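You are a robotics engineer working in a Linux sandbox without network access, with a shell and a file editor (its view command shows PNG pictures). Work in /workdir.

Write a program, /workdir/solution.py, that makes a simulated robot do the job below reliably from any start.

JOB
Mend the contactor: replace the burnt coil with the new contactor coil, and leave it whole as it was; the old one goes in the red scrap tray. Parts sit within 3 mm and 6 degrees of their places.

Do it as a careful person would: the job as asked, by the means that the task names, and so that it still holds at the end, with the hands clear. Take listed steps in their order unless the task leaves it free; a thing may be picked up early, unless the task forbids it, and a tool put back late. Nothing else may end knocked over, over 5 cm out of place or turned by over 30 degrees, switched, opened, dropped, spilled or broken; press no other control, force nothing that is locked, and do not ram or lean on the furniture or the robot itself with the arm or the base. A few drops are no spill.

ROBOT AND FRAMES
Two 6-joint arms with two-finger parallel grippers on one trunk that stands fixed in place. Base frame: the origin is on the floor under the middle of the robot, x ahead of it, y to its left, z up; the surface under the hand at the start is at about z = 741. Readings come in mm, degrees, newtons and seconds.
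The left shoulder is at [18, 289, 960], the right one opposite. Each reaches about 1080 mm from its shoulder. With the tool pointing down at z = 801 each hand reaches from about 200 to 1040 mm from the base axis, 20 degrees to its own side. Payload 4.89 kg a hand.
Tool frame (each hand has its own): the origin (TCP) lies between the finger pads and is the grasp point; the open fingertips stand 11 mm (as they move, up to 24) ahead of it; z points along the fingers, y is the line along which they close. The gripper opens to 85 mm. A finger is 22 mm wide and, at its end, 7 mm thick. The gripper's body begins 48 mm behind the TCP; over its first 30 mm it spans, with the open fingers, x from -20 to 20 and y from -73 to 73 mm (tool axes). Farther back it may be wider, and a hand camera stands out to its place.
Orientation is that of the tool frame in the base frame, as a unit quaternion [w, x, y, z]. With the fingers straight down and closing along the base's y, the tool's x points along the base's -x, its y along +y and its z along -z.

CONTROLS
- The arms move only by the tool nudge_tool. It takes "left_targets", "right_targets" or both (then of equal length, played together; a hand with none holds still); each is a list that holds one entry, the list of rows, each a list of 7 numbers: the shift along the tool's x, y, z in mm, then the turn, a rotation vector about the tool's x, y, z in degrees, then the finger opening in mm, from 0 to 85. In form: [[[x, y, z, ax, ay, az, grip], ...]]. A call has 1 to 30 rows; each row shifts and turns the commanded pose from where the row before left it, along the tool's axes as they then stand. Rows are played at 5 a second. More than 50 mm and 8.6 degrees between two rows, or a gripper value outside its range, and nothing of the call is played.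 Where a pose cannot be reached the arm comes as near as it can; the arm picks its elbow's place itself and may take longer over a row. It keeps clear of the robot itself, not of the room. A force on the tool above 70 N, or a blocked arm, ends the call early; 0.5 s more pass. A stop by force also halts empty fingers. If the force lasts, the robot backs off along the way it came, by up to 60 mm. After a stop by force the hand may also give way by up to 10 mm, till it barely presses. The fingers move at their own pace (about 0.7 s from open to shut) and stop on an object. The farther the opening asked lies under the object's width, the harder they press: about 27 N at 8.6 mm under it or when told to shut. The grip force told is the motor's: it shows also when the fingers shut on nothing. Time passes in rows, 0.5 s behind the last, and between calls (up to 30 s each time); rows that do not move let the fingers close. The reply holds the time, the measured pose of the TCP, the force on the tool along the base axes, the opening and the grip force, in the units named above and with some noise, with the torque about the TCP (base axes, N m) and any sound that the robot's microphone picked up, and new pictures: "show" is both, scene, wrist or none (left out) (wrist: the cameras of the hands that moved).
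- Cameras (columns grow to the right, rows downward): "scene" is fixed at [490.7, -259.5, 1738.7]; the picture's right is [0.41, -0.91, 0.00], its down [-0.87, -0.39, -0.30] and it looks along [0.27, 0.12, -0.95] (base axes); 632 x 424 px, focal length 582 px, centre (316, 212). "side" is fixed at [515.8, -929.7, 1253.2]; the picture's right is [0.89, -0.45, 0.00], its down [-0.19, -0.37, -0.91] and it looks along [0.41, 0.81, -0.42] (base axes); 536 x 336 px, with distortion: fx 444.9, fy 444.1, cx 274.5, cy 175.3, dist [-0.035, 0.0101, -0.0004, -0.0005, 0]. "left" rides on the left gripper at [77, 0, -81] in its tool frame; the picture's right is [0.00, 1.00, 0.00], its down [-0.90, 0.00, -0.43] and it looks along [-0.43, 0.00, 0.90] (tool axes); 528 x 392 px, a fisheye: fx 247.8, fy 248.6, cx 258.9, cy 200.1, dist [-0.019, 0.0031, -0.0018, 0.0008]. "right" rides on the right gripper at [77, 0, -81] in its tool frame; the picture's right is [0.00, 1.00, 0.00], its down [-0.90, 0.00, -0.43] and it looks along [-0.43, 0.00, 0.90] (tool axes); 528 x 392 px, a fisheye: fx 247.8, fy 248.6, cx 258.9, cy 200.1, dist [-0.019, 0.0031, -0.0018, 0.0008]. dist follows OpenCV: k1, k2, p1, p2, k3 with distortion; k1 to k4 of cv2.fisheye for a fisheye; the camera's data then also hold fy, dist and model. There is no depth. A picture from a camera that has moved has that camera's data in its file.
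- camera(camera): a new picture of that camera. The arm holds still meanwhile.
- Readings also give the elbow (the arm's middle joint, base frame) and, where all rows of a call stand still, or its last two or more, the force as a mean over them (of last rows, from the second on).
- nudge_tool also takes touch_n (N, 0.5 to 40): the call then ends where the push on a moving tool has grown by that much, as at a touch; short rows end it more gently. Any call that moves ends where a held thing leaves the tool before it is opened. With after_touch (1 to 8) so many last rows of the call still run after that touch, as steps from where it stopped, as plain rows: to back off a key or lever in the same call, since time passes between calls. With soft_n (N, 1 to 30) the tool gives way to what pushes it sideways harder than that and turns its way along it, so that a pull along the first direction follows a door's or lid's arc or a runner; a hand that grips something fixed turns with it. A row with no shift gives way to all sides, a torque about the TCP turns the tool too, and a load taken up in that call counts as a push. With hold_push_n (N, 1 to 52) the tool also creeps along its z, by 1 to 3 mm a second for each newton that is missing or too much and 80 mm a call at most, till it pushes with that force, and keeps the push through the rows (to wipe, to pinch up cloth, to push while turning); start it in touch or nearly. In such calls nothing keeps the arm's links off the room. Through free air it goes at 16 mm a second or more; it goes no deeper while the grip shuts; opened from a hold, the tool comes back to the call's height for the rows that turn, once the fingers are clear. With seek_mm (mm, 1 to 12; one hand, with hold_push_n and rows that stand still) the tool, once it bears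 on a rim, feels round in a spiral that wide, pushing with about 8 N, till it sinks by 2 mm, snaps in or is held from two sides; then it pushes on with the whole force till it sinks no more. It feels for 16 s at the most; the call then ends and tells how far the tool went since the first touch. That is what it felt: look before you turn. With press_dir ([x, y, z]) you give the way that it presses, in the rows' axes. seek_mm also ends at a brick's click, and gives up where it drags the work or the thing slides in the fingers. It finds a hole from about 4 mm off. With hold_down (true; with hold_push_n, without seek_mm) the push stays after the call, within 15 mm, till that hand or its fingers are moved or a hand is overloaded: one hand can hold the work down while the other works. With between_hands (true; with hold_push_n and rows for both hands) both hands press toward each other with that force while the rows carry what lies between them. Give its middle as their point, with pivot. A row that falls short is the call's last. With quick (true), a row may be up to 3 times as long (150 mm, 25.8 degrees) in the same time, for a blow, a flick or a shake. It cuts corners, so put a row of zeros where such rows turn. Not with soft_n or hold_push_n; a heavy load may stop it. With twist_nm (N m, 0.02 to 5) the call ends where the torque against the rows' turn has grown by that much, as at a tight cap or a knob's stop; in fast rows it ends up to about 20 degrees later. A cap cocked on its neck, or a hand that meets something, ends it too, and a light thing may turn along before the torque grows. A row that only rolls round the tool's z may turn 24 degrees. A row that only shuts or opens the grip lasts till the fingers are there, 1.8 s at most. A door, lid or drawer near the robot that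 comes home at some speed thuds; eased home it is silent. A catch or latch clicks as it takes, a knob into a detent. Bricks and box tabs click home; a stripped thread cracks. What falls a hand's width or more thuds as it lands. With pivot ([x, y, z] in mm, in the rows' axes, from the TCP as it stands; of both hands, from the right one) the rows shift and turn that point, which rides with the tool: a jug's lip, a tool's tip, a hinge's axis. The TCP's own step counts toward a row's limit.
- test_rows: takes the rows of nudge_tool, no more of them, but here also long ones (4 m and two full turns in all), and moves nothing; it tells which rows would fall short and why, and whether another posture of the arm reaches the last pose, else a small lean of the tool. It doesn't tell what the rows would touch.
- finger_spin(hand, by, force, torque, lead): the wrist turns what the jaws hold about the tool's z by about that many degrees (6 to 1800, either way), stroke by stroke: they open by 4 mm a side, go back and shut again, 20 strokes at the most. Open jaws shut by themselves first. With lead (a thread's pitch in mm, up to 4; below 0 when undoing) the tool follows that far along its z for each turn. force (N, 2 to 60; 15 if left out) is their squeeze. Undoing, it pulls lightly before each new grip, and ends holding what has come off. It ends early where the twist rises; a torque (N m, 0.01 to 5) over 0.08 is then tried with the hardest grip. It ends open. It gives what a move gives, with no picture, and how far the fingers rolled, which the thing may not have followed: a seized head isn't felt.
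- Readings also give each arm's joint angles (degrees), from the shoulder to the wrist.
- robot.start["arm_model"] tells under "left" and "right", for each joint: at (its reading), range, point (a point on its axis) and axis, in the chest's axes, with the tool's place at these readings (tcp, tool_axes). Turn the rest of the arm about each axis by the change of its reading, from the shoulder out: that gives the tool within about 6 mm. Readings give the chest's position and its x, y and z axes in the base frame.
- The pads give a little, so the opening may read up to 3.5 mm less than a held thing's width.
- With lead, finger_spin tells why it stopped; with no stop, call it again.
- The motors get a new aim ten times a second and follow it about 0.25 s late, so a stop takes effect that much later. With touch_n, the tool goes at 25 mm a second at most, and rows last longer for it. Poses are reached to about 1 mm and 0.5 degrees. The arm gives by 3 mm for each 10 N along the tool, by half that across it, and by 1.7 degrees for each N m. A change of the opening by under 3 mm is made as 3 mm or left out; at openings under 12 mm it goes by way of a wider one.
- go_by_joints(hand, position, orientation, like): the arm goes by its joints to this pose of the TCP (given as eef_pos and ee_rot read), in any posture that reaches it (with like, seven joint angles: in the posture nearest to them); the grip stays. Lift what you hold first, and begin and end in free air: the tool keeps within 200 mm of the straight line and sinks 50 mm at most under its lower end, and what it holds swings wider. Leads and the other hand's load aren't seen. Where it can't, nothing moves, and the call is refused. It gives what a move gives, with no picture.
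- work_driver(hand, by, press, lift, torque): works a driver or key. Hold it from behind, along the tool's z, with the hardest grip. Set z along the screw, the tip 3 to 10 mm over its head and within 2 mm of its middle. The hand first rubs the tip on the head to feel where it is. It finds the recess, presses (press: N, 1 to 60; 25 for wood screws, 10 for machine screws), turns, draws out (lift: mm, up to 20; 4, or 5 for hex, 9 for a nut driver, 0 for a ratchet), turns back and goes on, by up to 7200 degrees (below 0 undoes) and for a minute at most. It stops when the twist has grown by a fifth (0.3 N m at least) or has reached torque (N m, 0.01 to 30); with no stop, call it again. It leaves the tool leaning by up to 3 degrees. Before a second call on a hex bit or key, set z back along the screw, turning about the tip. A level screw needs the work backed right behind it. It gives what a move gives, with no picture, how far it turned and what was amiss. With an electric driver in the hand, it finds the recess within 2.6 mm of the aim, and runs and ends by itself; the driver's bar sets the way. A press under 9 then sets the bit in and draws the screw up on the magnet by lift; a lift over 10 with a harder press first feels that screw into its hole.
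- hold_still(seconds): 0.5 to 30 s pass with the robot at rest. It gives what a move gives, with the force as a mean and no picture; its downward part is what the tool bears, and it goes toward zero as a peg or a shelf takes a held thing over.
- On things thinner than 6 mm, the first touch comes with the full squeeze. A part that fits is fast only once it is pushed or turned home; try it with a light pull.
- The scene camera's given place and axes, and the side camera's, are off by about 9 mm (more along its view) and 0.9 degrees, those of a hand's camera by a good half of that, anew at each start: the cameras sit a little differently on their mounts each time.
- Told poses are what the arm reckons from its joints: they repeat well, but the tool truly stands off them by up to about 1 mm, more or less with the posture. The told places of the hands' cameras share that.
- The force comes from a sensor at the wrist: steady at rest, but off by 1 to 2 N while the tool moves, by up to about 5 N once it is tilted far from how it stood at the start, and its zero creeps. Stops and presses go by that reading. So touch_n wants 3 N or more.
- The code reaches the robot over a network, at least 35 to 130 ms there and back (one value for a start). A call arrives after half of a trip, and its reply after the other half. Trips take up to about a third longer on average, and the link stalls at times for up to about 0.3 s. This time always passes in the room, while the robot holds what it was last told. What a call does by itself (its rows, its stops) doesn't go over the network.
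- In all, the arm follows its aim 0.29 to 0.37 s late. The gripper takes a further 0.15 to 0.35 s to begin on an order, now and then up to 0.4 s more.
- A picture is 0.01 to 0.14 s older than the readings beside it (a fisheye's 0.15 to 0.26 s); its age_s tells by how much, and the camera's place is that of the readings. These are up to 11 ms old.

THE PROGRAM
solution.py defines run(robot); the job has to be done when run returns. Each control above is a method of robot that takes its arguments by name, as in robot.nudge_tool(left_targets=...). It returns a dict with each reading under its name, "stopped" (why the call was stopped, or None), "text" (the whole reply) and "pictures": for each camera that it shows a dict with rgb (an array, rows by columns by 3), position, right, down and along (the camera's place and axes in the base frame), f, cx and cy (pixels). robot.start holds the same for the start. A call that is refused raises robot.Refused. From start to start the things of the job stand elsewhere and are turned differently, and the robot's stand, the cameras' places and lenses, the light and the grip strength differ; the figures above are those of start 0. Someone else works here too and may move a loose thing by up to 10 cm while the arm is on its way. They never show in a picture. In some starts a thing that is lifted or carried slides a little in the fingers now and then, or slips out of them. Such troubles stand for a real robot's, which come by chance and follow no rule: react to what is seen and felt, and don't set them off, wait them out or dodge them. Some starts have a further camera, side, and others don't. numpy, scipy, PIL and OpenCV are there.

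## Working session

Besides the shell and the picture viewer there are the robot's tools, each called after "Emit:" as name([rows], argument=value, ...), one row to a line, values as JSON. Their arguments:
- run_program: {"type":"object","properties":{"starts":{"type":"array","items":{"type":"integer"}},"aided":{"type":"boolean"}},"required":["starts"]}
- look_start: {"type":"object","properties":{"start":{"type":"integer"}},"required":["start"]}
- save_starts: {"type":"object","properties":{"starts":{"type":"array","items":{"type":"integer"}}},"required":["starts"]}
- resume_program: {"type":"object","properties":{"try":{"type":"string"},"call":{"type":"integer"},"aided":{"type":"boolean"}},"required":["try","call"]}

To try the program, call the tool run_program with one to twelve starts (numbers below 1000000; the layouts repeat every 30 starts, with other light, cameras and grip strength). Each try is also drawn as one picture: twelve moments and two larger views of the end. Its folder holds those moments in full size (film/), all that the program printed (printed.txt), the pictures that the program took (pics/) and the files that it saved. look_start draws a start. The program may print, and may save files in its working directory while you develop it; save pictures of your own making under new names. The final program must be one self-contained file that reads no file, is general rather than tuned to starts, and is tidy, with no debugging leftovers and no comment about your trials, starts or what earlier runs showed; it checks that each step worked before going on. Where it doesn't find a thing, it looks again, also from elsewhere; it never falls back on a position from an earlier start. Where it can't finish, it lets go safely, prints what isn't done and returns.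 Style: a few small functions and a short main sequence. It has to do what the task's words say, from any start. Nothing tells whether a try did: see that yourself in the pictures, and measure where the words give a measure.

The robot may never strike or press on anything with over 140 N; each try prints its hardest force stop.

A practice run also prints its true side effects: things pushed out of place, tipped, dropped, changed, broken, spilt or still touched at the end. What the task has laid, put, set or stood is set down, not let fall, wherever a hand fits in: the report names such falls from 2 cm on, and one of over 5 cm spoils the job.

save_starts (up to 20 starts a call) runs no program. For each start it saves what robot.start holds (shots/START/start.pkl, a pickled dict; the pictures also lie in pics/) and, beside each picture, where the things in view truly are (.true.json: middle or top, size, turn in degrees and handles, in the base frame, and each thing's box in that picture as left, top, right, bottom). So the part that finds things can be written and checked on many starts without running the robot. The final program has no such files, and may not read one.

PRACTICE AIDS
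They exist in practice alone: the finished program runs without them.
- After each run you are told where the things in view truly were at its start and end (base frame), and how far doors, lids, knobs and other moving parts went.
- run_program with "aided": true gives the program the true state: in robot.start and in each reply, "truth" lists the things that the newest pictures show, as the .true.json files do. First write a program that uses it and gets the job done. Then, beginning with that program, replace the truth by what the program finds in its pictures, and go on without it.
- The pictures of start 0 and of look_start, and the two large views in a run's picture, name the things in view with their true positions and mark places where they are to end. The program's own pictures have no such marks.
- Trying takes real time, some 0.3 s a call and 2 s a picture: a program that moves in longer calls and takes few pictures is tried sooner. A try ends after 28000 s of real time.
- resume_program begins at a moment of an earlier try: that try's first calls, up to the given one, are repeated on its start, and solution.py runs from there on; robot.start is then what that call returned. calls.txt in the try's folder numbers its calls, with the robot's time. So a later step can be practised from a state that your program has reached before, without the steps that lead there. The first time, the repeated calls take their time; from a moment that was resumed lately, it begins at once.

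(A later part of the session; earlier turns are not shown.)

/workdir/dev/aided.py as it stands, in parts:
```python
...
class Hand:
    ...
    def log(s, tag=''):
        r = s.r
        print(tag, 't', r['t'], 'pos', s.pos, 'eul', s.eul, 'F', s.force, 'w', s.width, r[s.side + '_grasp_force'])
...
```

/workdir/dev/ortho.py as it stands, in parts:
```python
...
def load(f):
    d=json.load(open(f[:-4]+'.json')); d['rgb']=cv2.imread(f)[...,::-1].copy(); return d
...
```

```bash
cd /workdir && ls dev runs && cat dev/p1_vision.py
```

```text
dev:
aided.py
c.png
crop.py
dims.py
e1.py
e2.py
e3.py
e4.py
e5.py
lib0.py
lst.py
m1.png
mont.py
o1
o2
ortho.py
p1_vision.py
slide.py
t1.py
v0.py
v1.py

runs:
003_start1
004_start1
005_start1
006_start1
007_start1
008_start0
008_start12
008_start19
008_start2
008_start5
008_start6
008_start8
008_start9
"""Mend the contactor: top off, spring off, burnt coil into the scrap tray, then new coil, spring and top on.

Every thing is a small model of painted boxes. It is found in the pictures by its colours and then fitted by its
edges. The working hand's camera is calibrated on the contactor first. Lengths are in mm, angles in degrees, and
poses are 4 x 4 matrices. A thing's own frame stands on the middle of its foot, with its label facing -x.
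"""
from itertools import product

import cv2
import numpy as np
from numpy.linalg import inv, norm
from scipy import ndimage
from scipy.spatial import cKDTree
from scipy.spatial.transform import Rotation


class Setback(Exception):
    """A step went wrong and may be tried again."""


class GiveUp(Exception):
    """The job cannot be finished."""


# ---------------------------------------------------------------- geometry

def pose(place=(0, 0, 0), yaw=0, pitch=0, roll=0):
    result = np.eye(4)
    result[:3, :3] = Rotation.from_euler("ZYX", [yaw, pitch, roll], degrees=True).as_matrix()
    result[:3, 3] = place
    return result


def twist(six):
    """The pose of a shift and a rotation vector."""
    result = np.eye(4)
    result[:3, :3] = Rotation.from_rotvec(six[3:], degrees=True).as_matrix()
    result[:3, 3] = six[:3]
    return result


def step_between(a, b):
    """The shift and rotation vector that lead from pose a to pose b, in a's axes."""
    step = inv(a) @ b
    return np.r_[step[:3, 3], Rotation.from_matrix(step[:3, :3]).as_rotvec(degrees=True)]


def apply(frame, points):
    return np.asarray(points) @ frame[:3, :3].T + frame[:3, 3]


def shifted(frame, by):
    result = frame.copy()
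    result[:3, 3] += by
    return result


def at_height(frame, z):
    return shifted(frame, (0, 0, z - frame[2, 3]))


def angle(cosine):
    return np.degrees(np.arccos(np.clip(cosine, -1, 1)))


def grid(centre, radius, step):
    """The x and y of grid points in a disc."""
    line = np.arange(-(radius // step), radius // step + 1) * step
    offsets = np.stack(np.meshgrid(line, line), -1).reshape(-1, 2)
    return offsets[norm(offsets, axis=1) <= radius] + centre[:2]


def cast(boxes, eye, rays):
    """For each ray from the eye: the multiple of it at which it first meets a box (or inf), and which box."""
    near, far = 0, np.inf
    for axis in range(3):
        a, b = ((boxes[:, end, axis] - eye[axis]) / (rays[:, axis, None] + 1e-12) for end in (0, 1))
        near, far = np.maximum(near, np.minimum(a, b)), np.minimum(far, np.maximum(a, b))
    near = np.where((near > 0) & (near < far), near, np.inf)
    return near.min(1), near.argmin(1)


DOWN = pose(pitch=180)
UPRIGHT = [pose()]
ANY_SIDE = UPRIGHT + [pose(pitch=90), pose(pitch=-90), pose(roll=90), pose(roll=-90), pose(roll=180)]

# How far a fit may shift along and turn about x, y and z.
FLAT = (9, 9, 0, 0, 0, 9)
LEVEL = (9, 9, 9, 0, 0, 9)
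FREE = (9, 9, 9, 9, 9, 9)
PINCHED = (9, 0.3, 9, 0, 1, 0)
FIXED = (0, 0, 0, 0, 0, 0)

# ---------------------------------------------------------------- models

LIGHT, BLACK, BURNT, BLUE, RED, YELLOW, BENCH, WIRE = range(8)
# Ranges of log brightness against the bench, and of log red/green and log blue/green against white.
COLOURS = np.array([[(-0.6, 2.0), (-0.06, 0.05), (-0.20, 0.06)],
                    [(-4.0, -0.35), (-0.06, 0.03), (-0.15, 0.05)],
                    [(-4.0, -0.4), (0.03, 0.25), (-0.30, 0.00)],
                    [(-1.8, 0.6), (-0.80, -0.05), (0.20, 0.90)],
                    [(-1.5, 0.4), (0.35, 1.80), (-0.30, 0.25)],
                    [(-1.2, 1.0), (-0.08, 0.50), (-2.00, -0.35)]])


def box(colour, half_x, half_y, low, high, x=0, y=0):
    return colour, np.array([(x - half_x, y - half_y, low), (x + half_x, y + half_y, high)], float)


def edge_points(corners):
    """Points along a box's edges, each with the edge's direction. A thin box counts as one face."""
    size = corners[1] - corners[0]
    faces = [ends if width > 1.6 else [max(ends, key=abs)] for ends, width in zip(corners.T, size)]
    for axis in np.flatnonzero(size > 4):
        along = np.linspace(*corners[:, axis], int(size[axis] / 3) + 2)[1:-1]
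        for point in product(*faces[:axis], along, *faces[axis + 1:]):
            yield point, np.eye(3)[axis]


class Thing:
    """A model with its latest pose. A part also has its seat's height, a grip height and a least stand-off."""

    def __init__(self, name, shape, seat=0, grip=0, stand_off=0):
        self.name, self.seat, self.grip, self.stand_off = name, seat, grip, stand_off
        self.paint, self.boxes = map(np.array, zip(*shape))
        self.points, self.along = map(np.array, zip(*(edge for b in self.boxes for edge in edge_points(b))))
        self.corners = np.array([corner for b in self.boxes for corner in product(*b.T)])
        self.middle = np.array([0, 0, self.corners[:, 2].max() / 2])
        self.radius = norm(self.corners - self.middle, axis=1).max()
        self.wiry = WIRE in self.paint
        self.pose = None
        self.fallen = False

    @property
    def centre(self):
        return apply(self.pose, self.middle)

    def resting(self, turn, place):
        """The pose in which the thing, so turned, rests with its middle over that place."""
        x, y, _ = apply(turn, self.middle)
        return shifted(turn, np.subtract(place, (x, y, apply(turn, self.corners)[:, 2].min())))

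    def nudged(self, start, six, axes):
        """A pose shifted and turned about the thing's middle, along the axes of another pose."""
        pivot = shifted(axes, apply(start, self.middle) - axes[:3, 3])
        return pivot @ twist(six) @ inv(pivot) @ start


SIDES = (-1, 1)
SEAT = 24.2
BASE = [box(LIGHT, 61.4, 57.4, 2, 3), box(LIGHT, 1, 1, 0, 2), box(LIGHT, 17, 51.3, 3, 10.5),
        box(BLACK, 38, 27.3, 10.5, SEAT), box(BLACK, 26, 24.5, SEAT, 31.3), box(BLACK, 5.6, 5.6, SEAT, 48.4)]
TOP = [box(LIGHT, 30.2, 27.9, 0, 52.5), box(LIGHT, 39, 27.9, 52.5, 65), box(LIGHT, 22, 27.9, 65, 77),
       box(BLUE, 5, 7, 77, 78.5), box(BLUE, 0.2, 20.7, 20.7, 40, x=-30.3),
       *(box(YELLOW, 6.5, 6, 64.8, 65.3, 30.6 * i, 18 * j) for i in SIDES for j in (-1, 0, 1)),
       *(box(LIGHT, 8.5, 0.75, 65, 71, 30.5 * i, y) for i in SIDES for y in (-27.1, -9, 9, 27.1))]
COIL = [box(LIGHT, 22, 20, 0, 3), box(YELLOW, 20.7, 18.7, 3, 27), box(BLUE, 21, 19, 9, 21.5),
        box(LIGHT, 22, 20, 27, 30), box(LIGHT, 9, 9, 30, 34), box(BURNT, 6.3, 6.3, 33.8, 34.2),
        box(LIGHT, 0.2, 10.2, 10, 20, x=-21.1), *(box(YELLOW, 1.8, 2.8, 30, 30.4, 18.3 * i, 15 * i) for i in SIDES)]
BURNT_COIL = [(BURNT, corners) for _, corners in COIL[:-2]] + COIL[-2:]
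SPRING = [box(WIRE, 1.1, 1.1, 0, 20, 14 * np.cos(a), 14 * np.sin(a)) for a in np.radians(range(0, 360, 9))]
TRAY = [box(RED, 51, 51, 0, 4), *(box(RED, 1.5, 52, 4, 28, x=53.5 * i) for i in SIDES),
        *(box(RED, 52, 1.5, 4, 28, y=53.5 * i) for i in SIDES)]
CONTACTOR = BASE + [(colour, corners + (0, 0, SEAT)) for colour, corners in TOP]


def gripper_boxes(narrow, wide):
    """The room that the hand takes, in the tool's frame, while its fingers move between two openings."""
    boxes = [[(-20, -45, -80), (20, 45, -48)], [(-42, -42, -300), (42, 42, -80)], [(40, -22, -110), (100, 22, -60)]]
    for half, inner, outer, back, front in ((11, narrow / 2, wide / 2 + 8, -15, 23),
                                            (14, narrow / 2, wide / 2 + 25, -35, -10),
                                            (20, narrow / 2 - 6, wide / 4 + 53, -80, -28)):
        boxes += [[(-half, inner, back), (half, outer, front)], [(-half, -outer, back), (half, -inner, front)]]
    return np.array(boxes, float)


# ---------------------------------------------------------------- vision

def likenesses(rgb):
    """For each paint, a map of how much each pixel looks like it (0 to 1); and a map of fine stripes."""
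    logs = np.log(cv2.GaussianBlur(rgb, (0, 0), 0.6) + 8)
    tone = np.dstack([logs.mean(2), logs[..., 0] - logs[..., 1], logs[..., 2] - logs[..., 1]])
    lit = tone[tone[..., 0] > 3.8]
    bench = np.median(lit[lit[:, 1] <= np.percentile(lit[:, 1], 15) + 0.1], axis=0)
    pale = lit[(lit[:, 0] > bench[0]) & (lit[:, 1] > bench[1] + 0.15) & (np.abs(lit[:, 1:]).max(1) < 0.3)]
    zero = np.r_[bench[0], np.median(pale[:, 1:], axis=0) if len(pale) else (0, 0)]
    green = (bench - zero)[:, None] + [(-1.2, 0.6), (-0.2, 0.05), (-0.08, 0.05)]
    tone = (tone - zero).astype(np.float32)
    misfit = np.array([(((tone - tone.clip(*span.T)) / (0.2, 0.06, 0.06)) ** 2).sum(2) for span in [*COLOURS, green]])
    like = np.exp((misfit.min(0) - misfit) / 2)
    like[BENCH] = np.maximum(like[BENCH], 0.7 * like[YELLOW])
    closed, opened = (cv2.morphologyEx(np.log(rgb.mean(2) + 30), kind, np.ones((5, 5)))
                      for kind in (cv2.MORPH_CLOSE, cv2.MORPH_OPEN))
    stripes = np.clip((closed - opened - 0.07) / 0.1, 0, 1)
    return np.array([*like, np.maximum(like[LIGHT], stripes)], np.float32), stripes


def sample(image, pixels, way=cv2.INTER_LINEAR):
    return cv2.remap(image, np.ascontiguousarray(pixels, np.float32), None, way)


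class View:
    """A picture with its camera. The hand, if the camera rides on one, gives the mount's correction."""

    def __init__(self, picture, hand=None):
        self.hand = hand
        self.fingers = [(gripper_boxes(hand.width, hand.width), hand.pose)] if hand else []
        self.told = np.eye(4)
        self.told[:3] = np.array([picture[key] for key in ("right", "down", "along", "position")]).T
        self.focal = np.array([picture["f"], picture.get("fy") or picture["f"]])
        self.middle = np.array([picture["cx"], picture["cy"]])
        self.fisheye = picture.get("model") == "fisheye"
        self.bend = [*picture.get("dist", [])[:4 if self.fisheye else 2][::-1], 1]
        rgb = np.asarray(picture["rgb"], np.float32)
        self.size = np.array(rgb.shape[1::-1])
        self.image = cv2.GaussianBlur(np.sqrt(rgb + 4), (0, 0), 0.7)
        self.like, self.stripes = likenesses(rgb)
        self.depth = self.explained = self.gain = None

    @property
    def pose(self):
        return self.told @ self.hand.mount if self.hand else self.told

    def spread(self, off_axis):
        radius = off_axis if self.fisheye else np.tan(np.minimum(off_axis, 1))
        return radius * np.polyval(self.bend, radius ** 2)

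    def project(self, points):
        """The pixels of points given in the camera's frame."""
        across = np.hypot(points[..., 0], points[..., 1]) + 1e-9
        scale = self.spread(np.arctan2(across, points[..., 2])) / across
        return np.clip(points[..., :2] * scale[..., None] * self.focal + self.middle, 0, self.size - 1)

    def rays(self):
        flat = (np.dstack(np.meshgrid(*map(np.arange, self.size))) - self.middle) / self.focal
        radius = norm(flat, axis=2) + 1e-9
        table = np.linspace(0, 1.5 if self.fisheye else 1, 300)
        off_axis = np.interp(radius, self.spread(table), table)
        return np.dstack([flat * (np.sin(off_axis) / radius)[..., None], np.cos(off_axis)])

    def expect(self, known, wiry=False):
        """Draw the known things and the hand, to tell what is hidden and what is explained without a further thing."""
        rays = self.rays()
        depth, paint = np.full(rays.shape[:2], 1e4, np.float32), np.full(rays.shape[:2], BENCH)
        for thing in known:
            camera, centre = inv(thing.pose) @ self.pose, apply(inv(self.pose), thing.centre)
            near = centre @ centre - (rays @ centre) ** 2 < thing.radius ** 2
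            far, which = cast(thing.boxes, camera[:3, 3], rays[near] @ camera[:3, :3].T)
            paint[near] = np.where(far < depth[near], thing.paint[which], paint[near])
            depth[near] = np.minimum(far, depth[near])
        for boxes, tool in self.fingers:
            camera, some = inv(tool) @ self.pose, rays[1::3, 1::3]
            far, _ = cast(boxes, camera[:3, 3], some.reshape(-1, 3) @ camera[:3, :3].T)
            far = np.minimum(far, 1e4).reshape(some.shape[:2]).astype(np.float32)
            far = cv2.resize(far, tuple(self.size), interpolation=cv2.INTER_NEAREST)
            paint, depth = np.where(far < depth, BLACK, paint), np.minimum(far, depth)
        depth[rays[..., 2] < 0.52] = depth[[0, -1]] = depth[:, [0, -1]] = 0
        self.depth = depth
        self.explained = np.take_along_axis(self.like, paint[None], 0)[0] * (1 - wiry * self.stripes)
        self.gain = np.vstack([*(self.like - self.explained - 0.15), (self.explained - 1) / 2])

    def shows(self, points):
        """The pixels of points in the camera's frame, and whether nothing known hides them."""
        pixels = self.project(points)
        return pixels, sample(self.depth, pixels, cv2.INTER_NEAREST) > norm(points, axis=-1) - 4

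    def colour_scores(self, thing, start, shifts, fineness):
        """How much better the picture is explained with the thing in that pose, for each shift of it."""
        eye = apply(inv(start), self.pose[:3, 3])
        rays = thing.middle - eye
        rays = rays + grid([0, 0], 1.2, 1.2 / fineness) @ np.linalg.svd(rays[None])[2][1:] * thing.radius
        far, which = cast(thing.boxes, eye, rays)
        hit = np.isfinite(far)
        points = apply(inv(self.pose) @ start, eye + rays * np.where(hit, far, 1)[:, None])
        pixels, shown = self.shows(points + (shifts @ self.pose[:3, :3])[:, None])
        pixels[..., 1] += np.where(hit, thing.paint[which], len(self.like)) * self.size[1]
        return 3 * (sample(self.gain, pixels) * shown).mean(1)

    def match_edges(self, thing, relative, reach):
        """The thing's visible edge points; for each the nearest edge's pixel, its normal and a weight."""
        eye = inv(relative)[:3, 3]
        seen = cast(thing.boxes + [[0.15], [-0.15]], eye, thing.points - eye)[0] > 1
        seen &= self.shows(apply(relative, thing.points)[None])[1][0]
        seen[0] = True
        points = thing.points[seen]
        pixels = self.project(apply(relative, points))
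        along = self.project(apply(relative, points + thing.along[seen])) - pixels
        along /= norm(along, axis=1, keepdims=True) + 1e-9
        normal, steps = along[:, ::-1] * (1, -1), np.arange(-reach - 1, reach + 1.1, 0.5)
        profile = sum(sample(self.image, (pixels + k * along)[:, None] + steps[:, None] * normal[:, None],
                             cv2.INTER_CUBIC) for k in (-1, 0, 1)) / 3
        slope, steps = norm(profile[:, 2:] - profile[:, :-2], axis=2), steps[2:-2]
        before, here, after = slope[:, :-2], slope[:, 1:-1], slope[:, 2:]
        merit = ((here > before) & (here >= after)) * np.sqrt(here) * np.exp(-(steps / reach) ** 2)
        best = np.arange(len(points)), merit.argmax(1)
        offset = steps[best[1]] + np.clip((before - after)[best] / (before + after - 2 * here - 1e-6)[best], -1, 1) / 4
        weight = np.clip((here[best] - 0.15) / 0.5, 0, 1) * (merit[best] > 0)
        return points, pixels + offset[:, None] * normal, normal, weight


def colour_scores(thing, views, start, shifts=np.zeros((1, 3)), fineness=30):
    return sum(view.colour_scores(thing, start, shifts, fineness) for view in views) / len(views)


def scan(thing, views, places, rests, count, apart):
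    """The likeliest poses of the thing resting at any of the places, no two of them alike."""
    found, middle = [], places.mean(0)
    for rest in rests[:2] if thing.wiry else rests:
        for yaw in [0] if thing.wiry and rest[2, 2] > 0.9 else range(0, 360, 20):
            start = thing.resting(pose(yaw=yaw) @ rest, middle)
            scores = colour_scores(thing, views, start, places - middle, 9)
            for _ in range(count):
                best = scores.argmax()
                found.append((scores[best], shifted(start, places[best] - middle)))
                scores = np.where(norm(places - places[best], axis=1) < thing.radius, -9, scores)
    chosen = []
    for _, guess in sorted(found, key=lambda entry: -entry[0]):
        if all(norm(apply(guess - other, thing.corners), axis=1).mean() > apart for other in chosen):
            chosen.append(guess)
        if len(chosen) == count:
            break
    return chosen


def fit_colours(thing, views, start, freedom, axes):
    """Climb from a pose to the one nearby whose colours fit best."""
    shifts = np.array(list(product(*[(0, -1, 1) if free > 1 else (0,) for free in freedom[:3]]))) @ axes[:3, :3].T
    turns = [np.zeros(6)] + [sign * np.eye(6)[k] for k in (3, 4, 5) if freedom[k] for sign in SIDES]
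    for step in (4, 4, 3, 2, 2, 1) + (1, 1, 0.5, 0.5, 0.25) * thing.wiry:
        starts = [thing.nudged(start, 2.5 * step * turn, axes) for turn in turns]
        fineness = 30 if thing.wiry and step <= 1 else 14
        scores = np.array([colour_scores(thing, views, each, step * shifts, fineness) for each in starts])
        turn, shift = np.unravel_index(scores.argmax(), scores.shape)
        start = shifted(starts[turn], step * shifts[shift])
    return start


def fit_edges(thing, views, start, freedom, axes=np.eye(4), reaches=(6, 4, 3, 2, 2), mount=FIXED):
    """Fit a pose to the edges. Gives the pose, the share of edges that were found and the mount's correction."""
    freedom = np.array([*freedom, *mount], float)
    basis = np.diag(freedom)[freedom > 0]

    def relatives(values):
        place = thing.nudged(start, values[:6], axes)
        return [inv(view.pose @ twist(values[6:])) @ place for view in views]

    def misses(values):
        return np.concatenate([((view.project(apply(relative, points)) - pixels) * normal).sum(1) for
                               view, relative, (points, pixels, normal, _) in zip(views, relatives(values), matches)])

    state = np.zeros(len(basis))
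    for reach in reaches:
        matches = [view.match_edges(thing, each, reach) for view, each in zip(views, relatives(state @ basis))]
        weight, miss = np.concatenate([match[3] for match in matches]), misses(state @ basis)
        slopes = np.array([(misses(state @ basis + 1e-3 * row) - miss) / 1e-3 for row in basis])
        for _ in range(5):
            weighted = slopes * weight / (1 + (5 * miss / reach) ** 2)
            change = -np.linalg.solve(weighted @ slopes.T + 3 * np.eye(len(state)), weighted @ miss + 3 * state)
            state, miss = state + change, miss + change @ slopes
    values = state @ basis
    support = (weight * np.exp(-miss ** 2)).sum() / (len(miss) + 10)
    return thing.nudged(start, values[:6], axes), support, twist(values[6:])


def best_fit(thing, views, starts, freedom, axes=np.eye(4), rough=True):
    """The best pose that any of the starts leads to, with its merit (about 1 for a clear match)."""
    fits = []
    for start in starts:
        if rough or thing.wiry:
            start = fit_colours(thing, views, start, freedom, axes)
        if thing.wiry:
            fits.append((start, colour_scores(thing, views, start)[0]))
        else:
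            start, support, _ = fit_edges(thing, views, start, freedom, axes)
            fits.append((start, support + colour_scores(thing, views, start)[0] / 2))
    return max(fits, key=lambda fit: fit[1])
```

```bash
cd /workdir && cat dev/aided.py && cat dev/t1.py
```

```text
import numpy as np, cv2, pickle
from scipy.spatial.transform import Rotation as Rot
np.set_printoptions(suppress=True, precision=1)
Z = np.array([0, 0, 1.])
def wrap(a): return (a + 180) % 360 - 180
def down(yaw, pitch=0.0):
    return Rot.from_euler('z', yaw, degrees=True) * Rot.from_euler('y', 180 + pitch, degrees=True)
def dirv(a): return np.array([np.cos(np.radians(a)), np.sin(np.radians(a)), 0])
class Lost(Exception): pass
LOG = []
class Hand:
    def __init__(s, robot, side):
        s.robot, s.side, s.grip, s.hold = robot, side, 85., None
        s.read(robot.start)
    def read(s, r):
        s.r = r
        s.pos = np.array(r[s.side + '_eef_pos'], float)
        s.rot = Rot.from_quat(r[s.side + '_ee_rot'], scalar_first=True)
        s.force = np.array(r[s.side + '_force'], float)
        s.width = r[s.side + '_grip_width']
        s.eul = (s.rot * down(0).inv()).as_euler('ZYX', degrees=True)
    def log(s, tag=''):
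        r = s.r
        print(tag, 't', r['t'], 'pos', s.pos, 'eul', s.eul, 'F', s.force, 'w', s.width, r[s.side + '_grasp_force'])
    def nudge(s, rows, **kw):
        r = s.robot.nudge_tool(**{s.side + '_targets': [[[float(v) for v in x] for x in rows]]}, **kw)
        s.read(r)
        extra = [l for l in r['text'].split('\n') if not l.startswith(('t:', 'left_', 'right_', 'chest')) and 'joints allow' not in l and 'as much as was asked' not in l]
        if extra: print('  !!', extra); s.log('  !!')
        if s.hold and s.width < s.hold - 2.5:
            s.hold = None; s.log('LOST'); raise Lost
        return r
    def move(s, p=None, yaw=None, pitch=None, grip=None, step=30, still=0, **kw):
        p = s.pos if p is None else np.array(p, float)
        e0 = s.eul; e1 = e0 if yaw is None else np.array([yaw, pitch or 0, 0])
        if grip is not None: s.grip = grip
        n = int(max(1, np.ceil(np.linalg.norm(p - s.pos) / step), np.ceil(np.linalg.norm(e1 - e0) / 8)))
        Rs = [Rot.from_euler('ZYX', e0 + (e1 - e0) * i / n, degrees=True) * down(0) for i in range(n + 1)]
        rows = [[*a.inv().apply((p - s.pos) / n), *(a.inv() * b).as_rotvec(degrees=True), s.grip] for a, b in zip(Rs, Rs[1:])]
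        rows += [[0] * 6 + [s.grip]] * still
        for i in range(0, len(rows), 30):
            r = s.nudge(rows[i:i + 30], **kw)
            if r['stopped']: break
        return r
    def exact(s, p, yaw, pitch=0, **kw):
        s.move(p, yaw, pitch, still=1, **kw); E = []
        for i in range(4):
            E.append((s.pos - p).round(1).tolist())
            if np.abs(s.pos - p).max() < 0.35: break
            s.move(p, still=1)
        print('   exact', E)
    def pic(s, tag):
        r = s.robot.camera(camera=s.side)
        LOG.append(dict(tag=tag, pic=r['pictures'][s.side], truth=r['truth'], pos=s.pos, quat=s.r[s.side + '_ee_rot'], width=s.width, side=s.side))
        return r
    def view(s, target, dist, yaw, pitch=0, tag='', off=0):
        R = down(yaw, pitch); a = np.radians(25.5 - off)
        s.move(np.array(target) - R.apply(np.array([77, 0, -81]) + np.array([-np.sin(a), 0, np.cos(a)]) * dist), yaw, pitch, still=2)
        return s.pic(tag)
def thing(r, name):
    for t in r['truth']:
        if t['name'] == name: return t
def foot(t): return np.array([*t['centre'][:2], t['foot_top_z'][0]])
def brief(t): return t and (t['name'], t['centre'], t['yaw'], t['tilt'])
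P = {'contactor top': (56, 61, 80), 'return spring': (31, 26, 20), 'burnt coil': (40, 36, 34), 'contactor coil': (40, 36, 34)}
def transfer(h, name, guess, dest, yaw, z0, pitch=0, dyaw=None):
    w, gz, H = P[name]
    for attempt in range(4):
        try:
            h.move([*h.pos[:2], z0 + 150]); h.move([*guess[:2], z0 + 150], yaw, pitch, grip=85)
            t = thing(h.view(guess + Z * H, 200, yaw, pitch, 'look ' + name), name); print('look', brief(t))
            if t is None: t = thing(h.robot.camera(camera='scene'), name); print('scene', brief(t))
            if t['tilt'] > 20: print('TIPPED'); h.view(foot(t), 220, yaw, 0, 'tipped'); return False
            gy = yaw if name == 'return spring' else yaw + wrap(2 * (t['yaw'] + 90 - yaw)) / 2
            h.move(foot(t) + Z * (H + 35), gy, pitch, still=2)
            t = thing(h.pic('near ' + name), name); print('near', brief(t)); guess = foot(t)
            gy = yaw if name == 'return spring' else yaw + wrap(2 * (t['yaw'] + 90 - yaw)) / 2
            h.move(foot(t) + Z * (H + 35), gy, pitch, grip=min(85, w + 22))
            h.exact(foot(t) + Z * gz, gy, pitch, step=12)
            h.move(grip=w - 12, still=2); h.log('grip'); h.hold = w
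            h.pic('grip ' + name)
            if name == 'contactor top' and guess[2] > z0 + 10:
                for i in range(10):
                    zz = h.pos[2]; h.nudge([[0, 0, -2.5, 0, 0, 0, h.grip]] + [[0] * 6 + [h.grip]] * 2); h.log('pull')
                    if h.force[2] > -5 and i > 1: break
            h.move(h.pos + Z * 10, step=5)
            hz = z0 + gz + {'contactor top': 82, 'return spring': 66}.get(name, 58)
            h.move([*h.pos[:2], hz], step=15, still=2); print('lifted', brief(thing(h.pic('lifted ' + name), name)), h.pos)
            dy = yaw if dyaw is None else dyaw
            h.move([*dest[:2], hz], dy, pitch, still=2)
            t = thing(h.pic('over ' + name), name); print('over', brief(t), h.pos)
            off = h.pos - foot(t)
            h.exact([*(dest + off)[:2], hz], dy, pitch)
            h.move(dest + off - Z * 4, step=4, touch_n=8); h.log('down %.1f' % (h.pos[2] - off[2] - dest[2]))
            if name == 'contactor top' and dest[2] > z0 + 10:
                for i in range(10):
                    r = h.nudge([[0, 0, 2, 0, 0, 0, h.grip]] + [[0] * 6 + [h.grip]] * 2); h.log('push')
                    if 'snap' in r['text']: break
                h.nudge([[0, 0, -2 * i - 1, 0, 0, 0, h.grip]])
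            h.hold = None
            h.move(grip=min(85, w + 20)); h.move([*h.pos[:2], dest[2] + H + 40], still=2)
            print('placed', brief(thing(h.pic('placed ' + name), name)), dest)
            return True
        except Lost:
            h.move(still=4); t = thing(h.pic('lost ' + name), name); print('after loss', brief(t))
            if t: guess = foot(t)
def main(robot):
    top = thing(robot.start, 'contactor top'); coil = thing(robot.start, 'contactor coil')
    z0 = coil['foot_top_z'][0]; c = np.array([*top['centre'][:2], z0]); yaw = top['yaw'] + 90
    side, other = ('left', 'right') if c[1] > 0 else ('right', 'left')
    o = Hand(robot, other); o.move([430, 480 if other == 'left' else -480, 1080], step=45)
    h = Hand(robot, side)
    print(robot.test_rows(**{side + '_targets': [[[-100, 0, 0, 0, 0, 0, 85], [-700, 0, 0, 0, 0, 0, 85]]]}))
    print(robot.test_rows(**{side + '_targets': [[[-100, 0, 0, 0, 0, 0, 85], [0, 0, 0, 0, 0, 100, 85]]]}))
    r = robot.camera(camera='scene'); LOG.append(dict(tag='scene', pic=r['pictures']['scene'], truth=r['truth']))
    r = h.view(c + Z * 104, 330, yaw, -10, 'survey')
    tray = foot(thing(r, 'red scrap tray'))
    for d, a, p in ((210, 0, 0), (200, -70, -15), (200, 70, -15), (200, 0, -25)):
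        r = h.view(c + Z * 104, d, yaw + a, p, 'cal')
    f, l = dirv(yaw), dirv(yaw + 90)
    obst = [foot(t) for t in r['truth'] if 'centre' in t and t['name'] != 'leaflet']
    spots = []
    for k in range(2):
        C = [c - f * a + l * b for a in range(130, 260, 10) for b in range(-200, 200, 10)]
        C = [p for p in C if all(np.linalg.norm((p - q)[:2]) > 125 for q in obst + spots)]
        spots.append(min(C, key=lambda p: np.linalg.norm(p - c)))
    ax = np.array([60, 420 if side == 'left' else -420]); v = tray[:2] - ax
    far = np.linalg.norm(v) > 900
    (transfer(h, 'contactor top', c + Z * 24, spots[1], yaw, z0) and transfer(h, 'return spring', c + Z * 54, spots[0], yaw, z0)
     and transfer(h, 'burnt coil', c + Z * 24, tray + Z * 4, yaw, z0, -25 * far, np.degrees(np.arctan2(v[1], v[0])) if far else None)
     and transfer(h, 'contactor coil', foot(coil), c + Z * 24, yaw, z0)
     and transfer(h, 'return spring', spots[0], c + Z * 54, yaw, z0) and transfer(h, 'contactor top', spots[1], c + Z * 24, yaw, z0))
def run(robot):
    try: main(robot)
    finally: pickle.dump(LOG, open('log.pkl', 'wb')); print(' \n' * 1500)
import sys,pickle,json,time,glob
sys.path.insert(0,'dev')
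from p1_vision import *
np.set_printoptions(suppress=True,precision=2,linewidth=170)
W=Thing('c',CONTACTOR)
for s in map(int,sys.argv[1:]):
    d=pickle.load(open(f'shots/{s}/start.pkl','rb'));t0=time.time()
    t=[t for f in glob.glob(f'shots/{s}/pics/*.true.json') for t in json.load(open(f))['things'] if t['name']=='contactor top'][0]
    v=View(d['pictures']['scene']);v.expect([])
    g=grid([0,0],1100,12);g=g[g[:,0]>350];P=np.c_[g,np.full(len(g),741)];P=P[v.shows(apply(inv(v.pose),P)[None])[1][0]]
    G=scan(W,[v],P,UPRIGHT,3,120);o=[]
    for g in G:
        T,m=best_fit(W,[v],[g,g@pose(yaw=180)],FLAT);o.append('%4.0f %4.0f %.2f'%(norm(T[:2,3]-t['centre'][:2]),(np.degrees(np.arctan2(T[1,0],T[0,0]))-t['yaw']-90+180)%360-180,m))
    print(s,d['pictures']['scene'].get('model'),' | '.join(o),'%.1fs'%(time.time()-t0))
```

```bash
cd /workdir && ls runs/008_start9 runs/008_start9/pics | head -50; python3 - <<'E'
import pickle,cv2,numpy as np
L=pickle.load(open('runs/008_start2/log.pkl','rb'))
print([l['tag'] for l in L])
ims=[]
for l in L:
    if l['tag']=='scene': continue
    im=np.ascontiguousarray(l['pic']['rgb'][::-1,::-1,::-1]); im=cv2.resize(im,None,fx=.5,fy=.5,interpolation=cv2.INTER_AREA)
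    cv2.putText(im,l['tag'],(3,190),0,.4,(0,255,255),1); ims.append(im)
ims=ims[:30]
while len(ims)%6: ims.append(ims[0]*0)
cv2.imwrite('dev/m1.png',np.vstack([np.hstack(ims[i:i+6]) for i in range(0,len(ims),6)]))
E
```

```text
runs/008_start9:
calls.txt
film
film.png
log.pkl
pics
printed.txt
solution.py

runs/008_start9/pics:
000_left.json
000_left.png
000_right.json
000_right.png
000_scene.json
000_scene.png
000_side.json
000_side.png
004_scene.json
004_scene.png
006_right.json
006_right.png
009_right.json
009_right.png
011_right.json
011_right.png
014_right.json
014_right.png
016_right.json
016_right.png
021_right.json
021_right.png
023_right.json
023_right.png
033_right.json
033_right.png
042_right.json
042_right.png
044_right.json
044_right.png
050_right.json
050_right.png
055_right.json
055_right.png
057_right.json
057_right.png
067_right.json
067_right.png
070_right.json
070_right.png
['scene', 'survey', 'cal', 'cal', 'cal', 'cal', 'look contactor top', 'near contactor top', 'grip contactor top', 'lifted contactor top', 'over contactor top', 'placed contactor top', 'look return spring', 'near return spring', 'grip return spring', 'lifted return spring', 'over return spring', 'placed return spring', 'look burnt coil', 'near burnt coil', 'grip burnt coil', 'lifted burnt coil', 'over burnt coil', 'placed burnt coil', 'look contactor coil', 'near contactor coil', 'grip contactor coil', 'lifted contactor coil', 'over contactor coil', 'placed contactor coil', 'look return spring', 'near return spring', 'grip return spring', 'lifted return spring', 'over return spring', 'placed return spring', 'look contactor top', 'near contactor top', 'grip contactor top', 'lifted contactor top', 'over contactor top', 'placed contactor top']
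```

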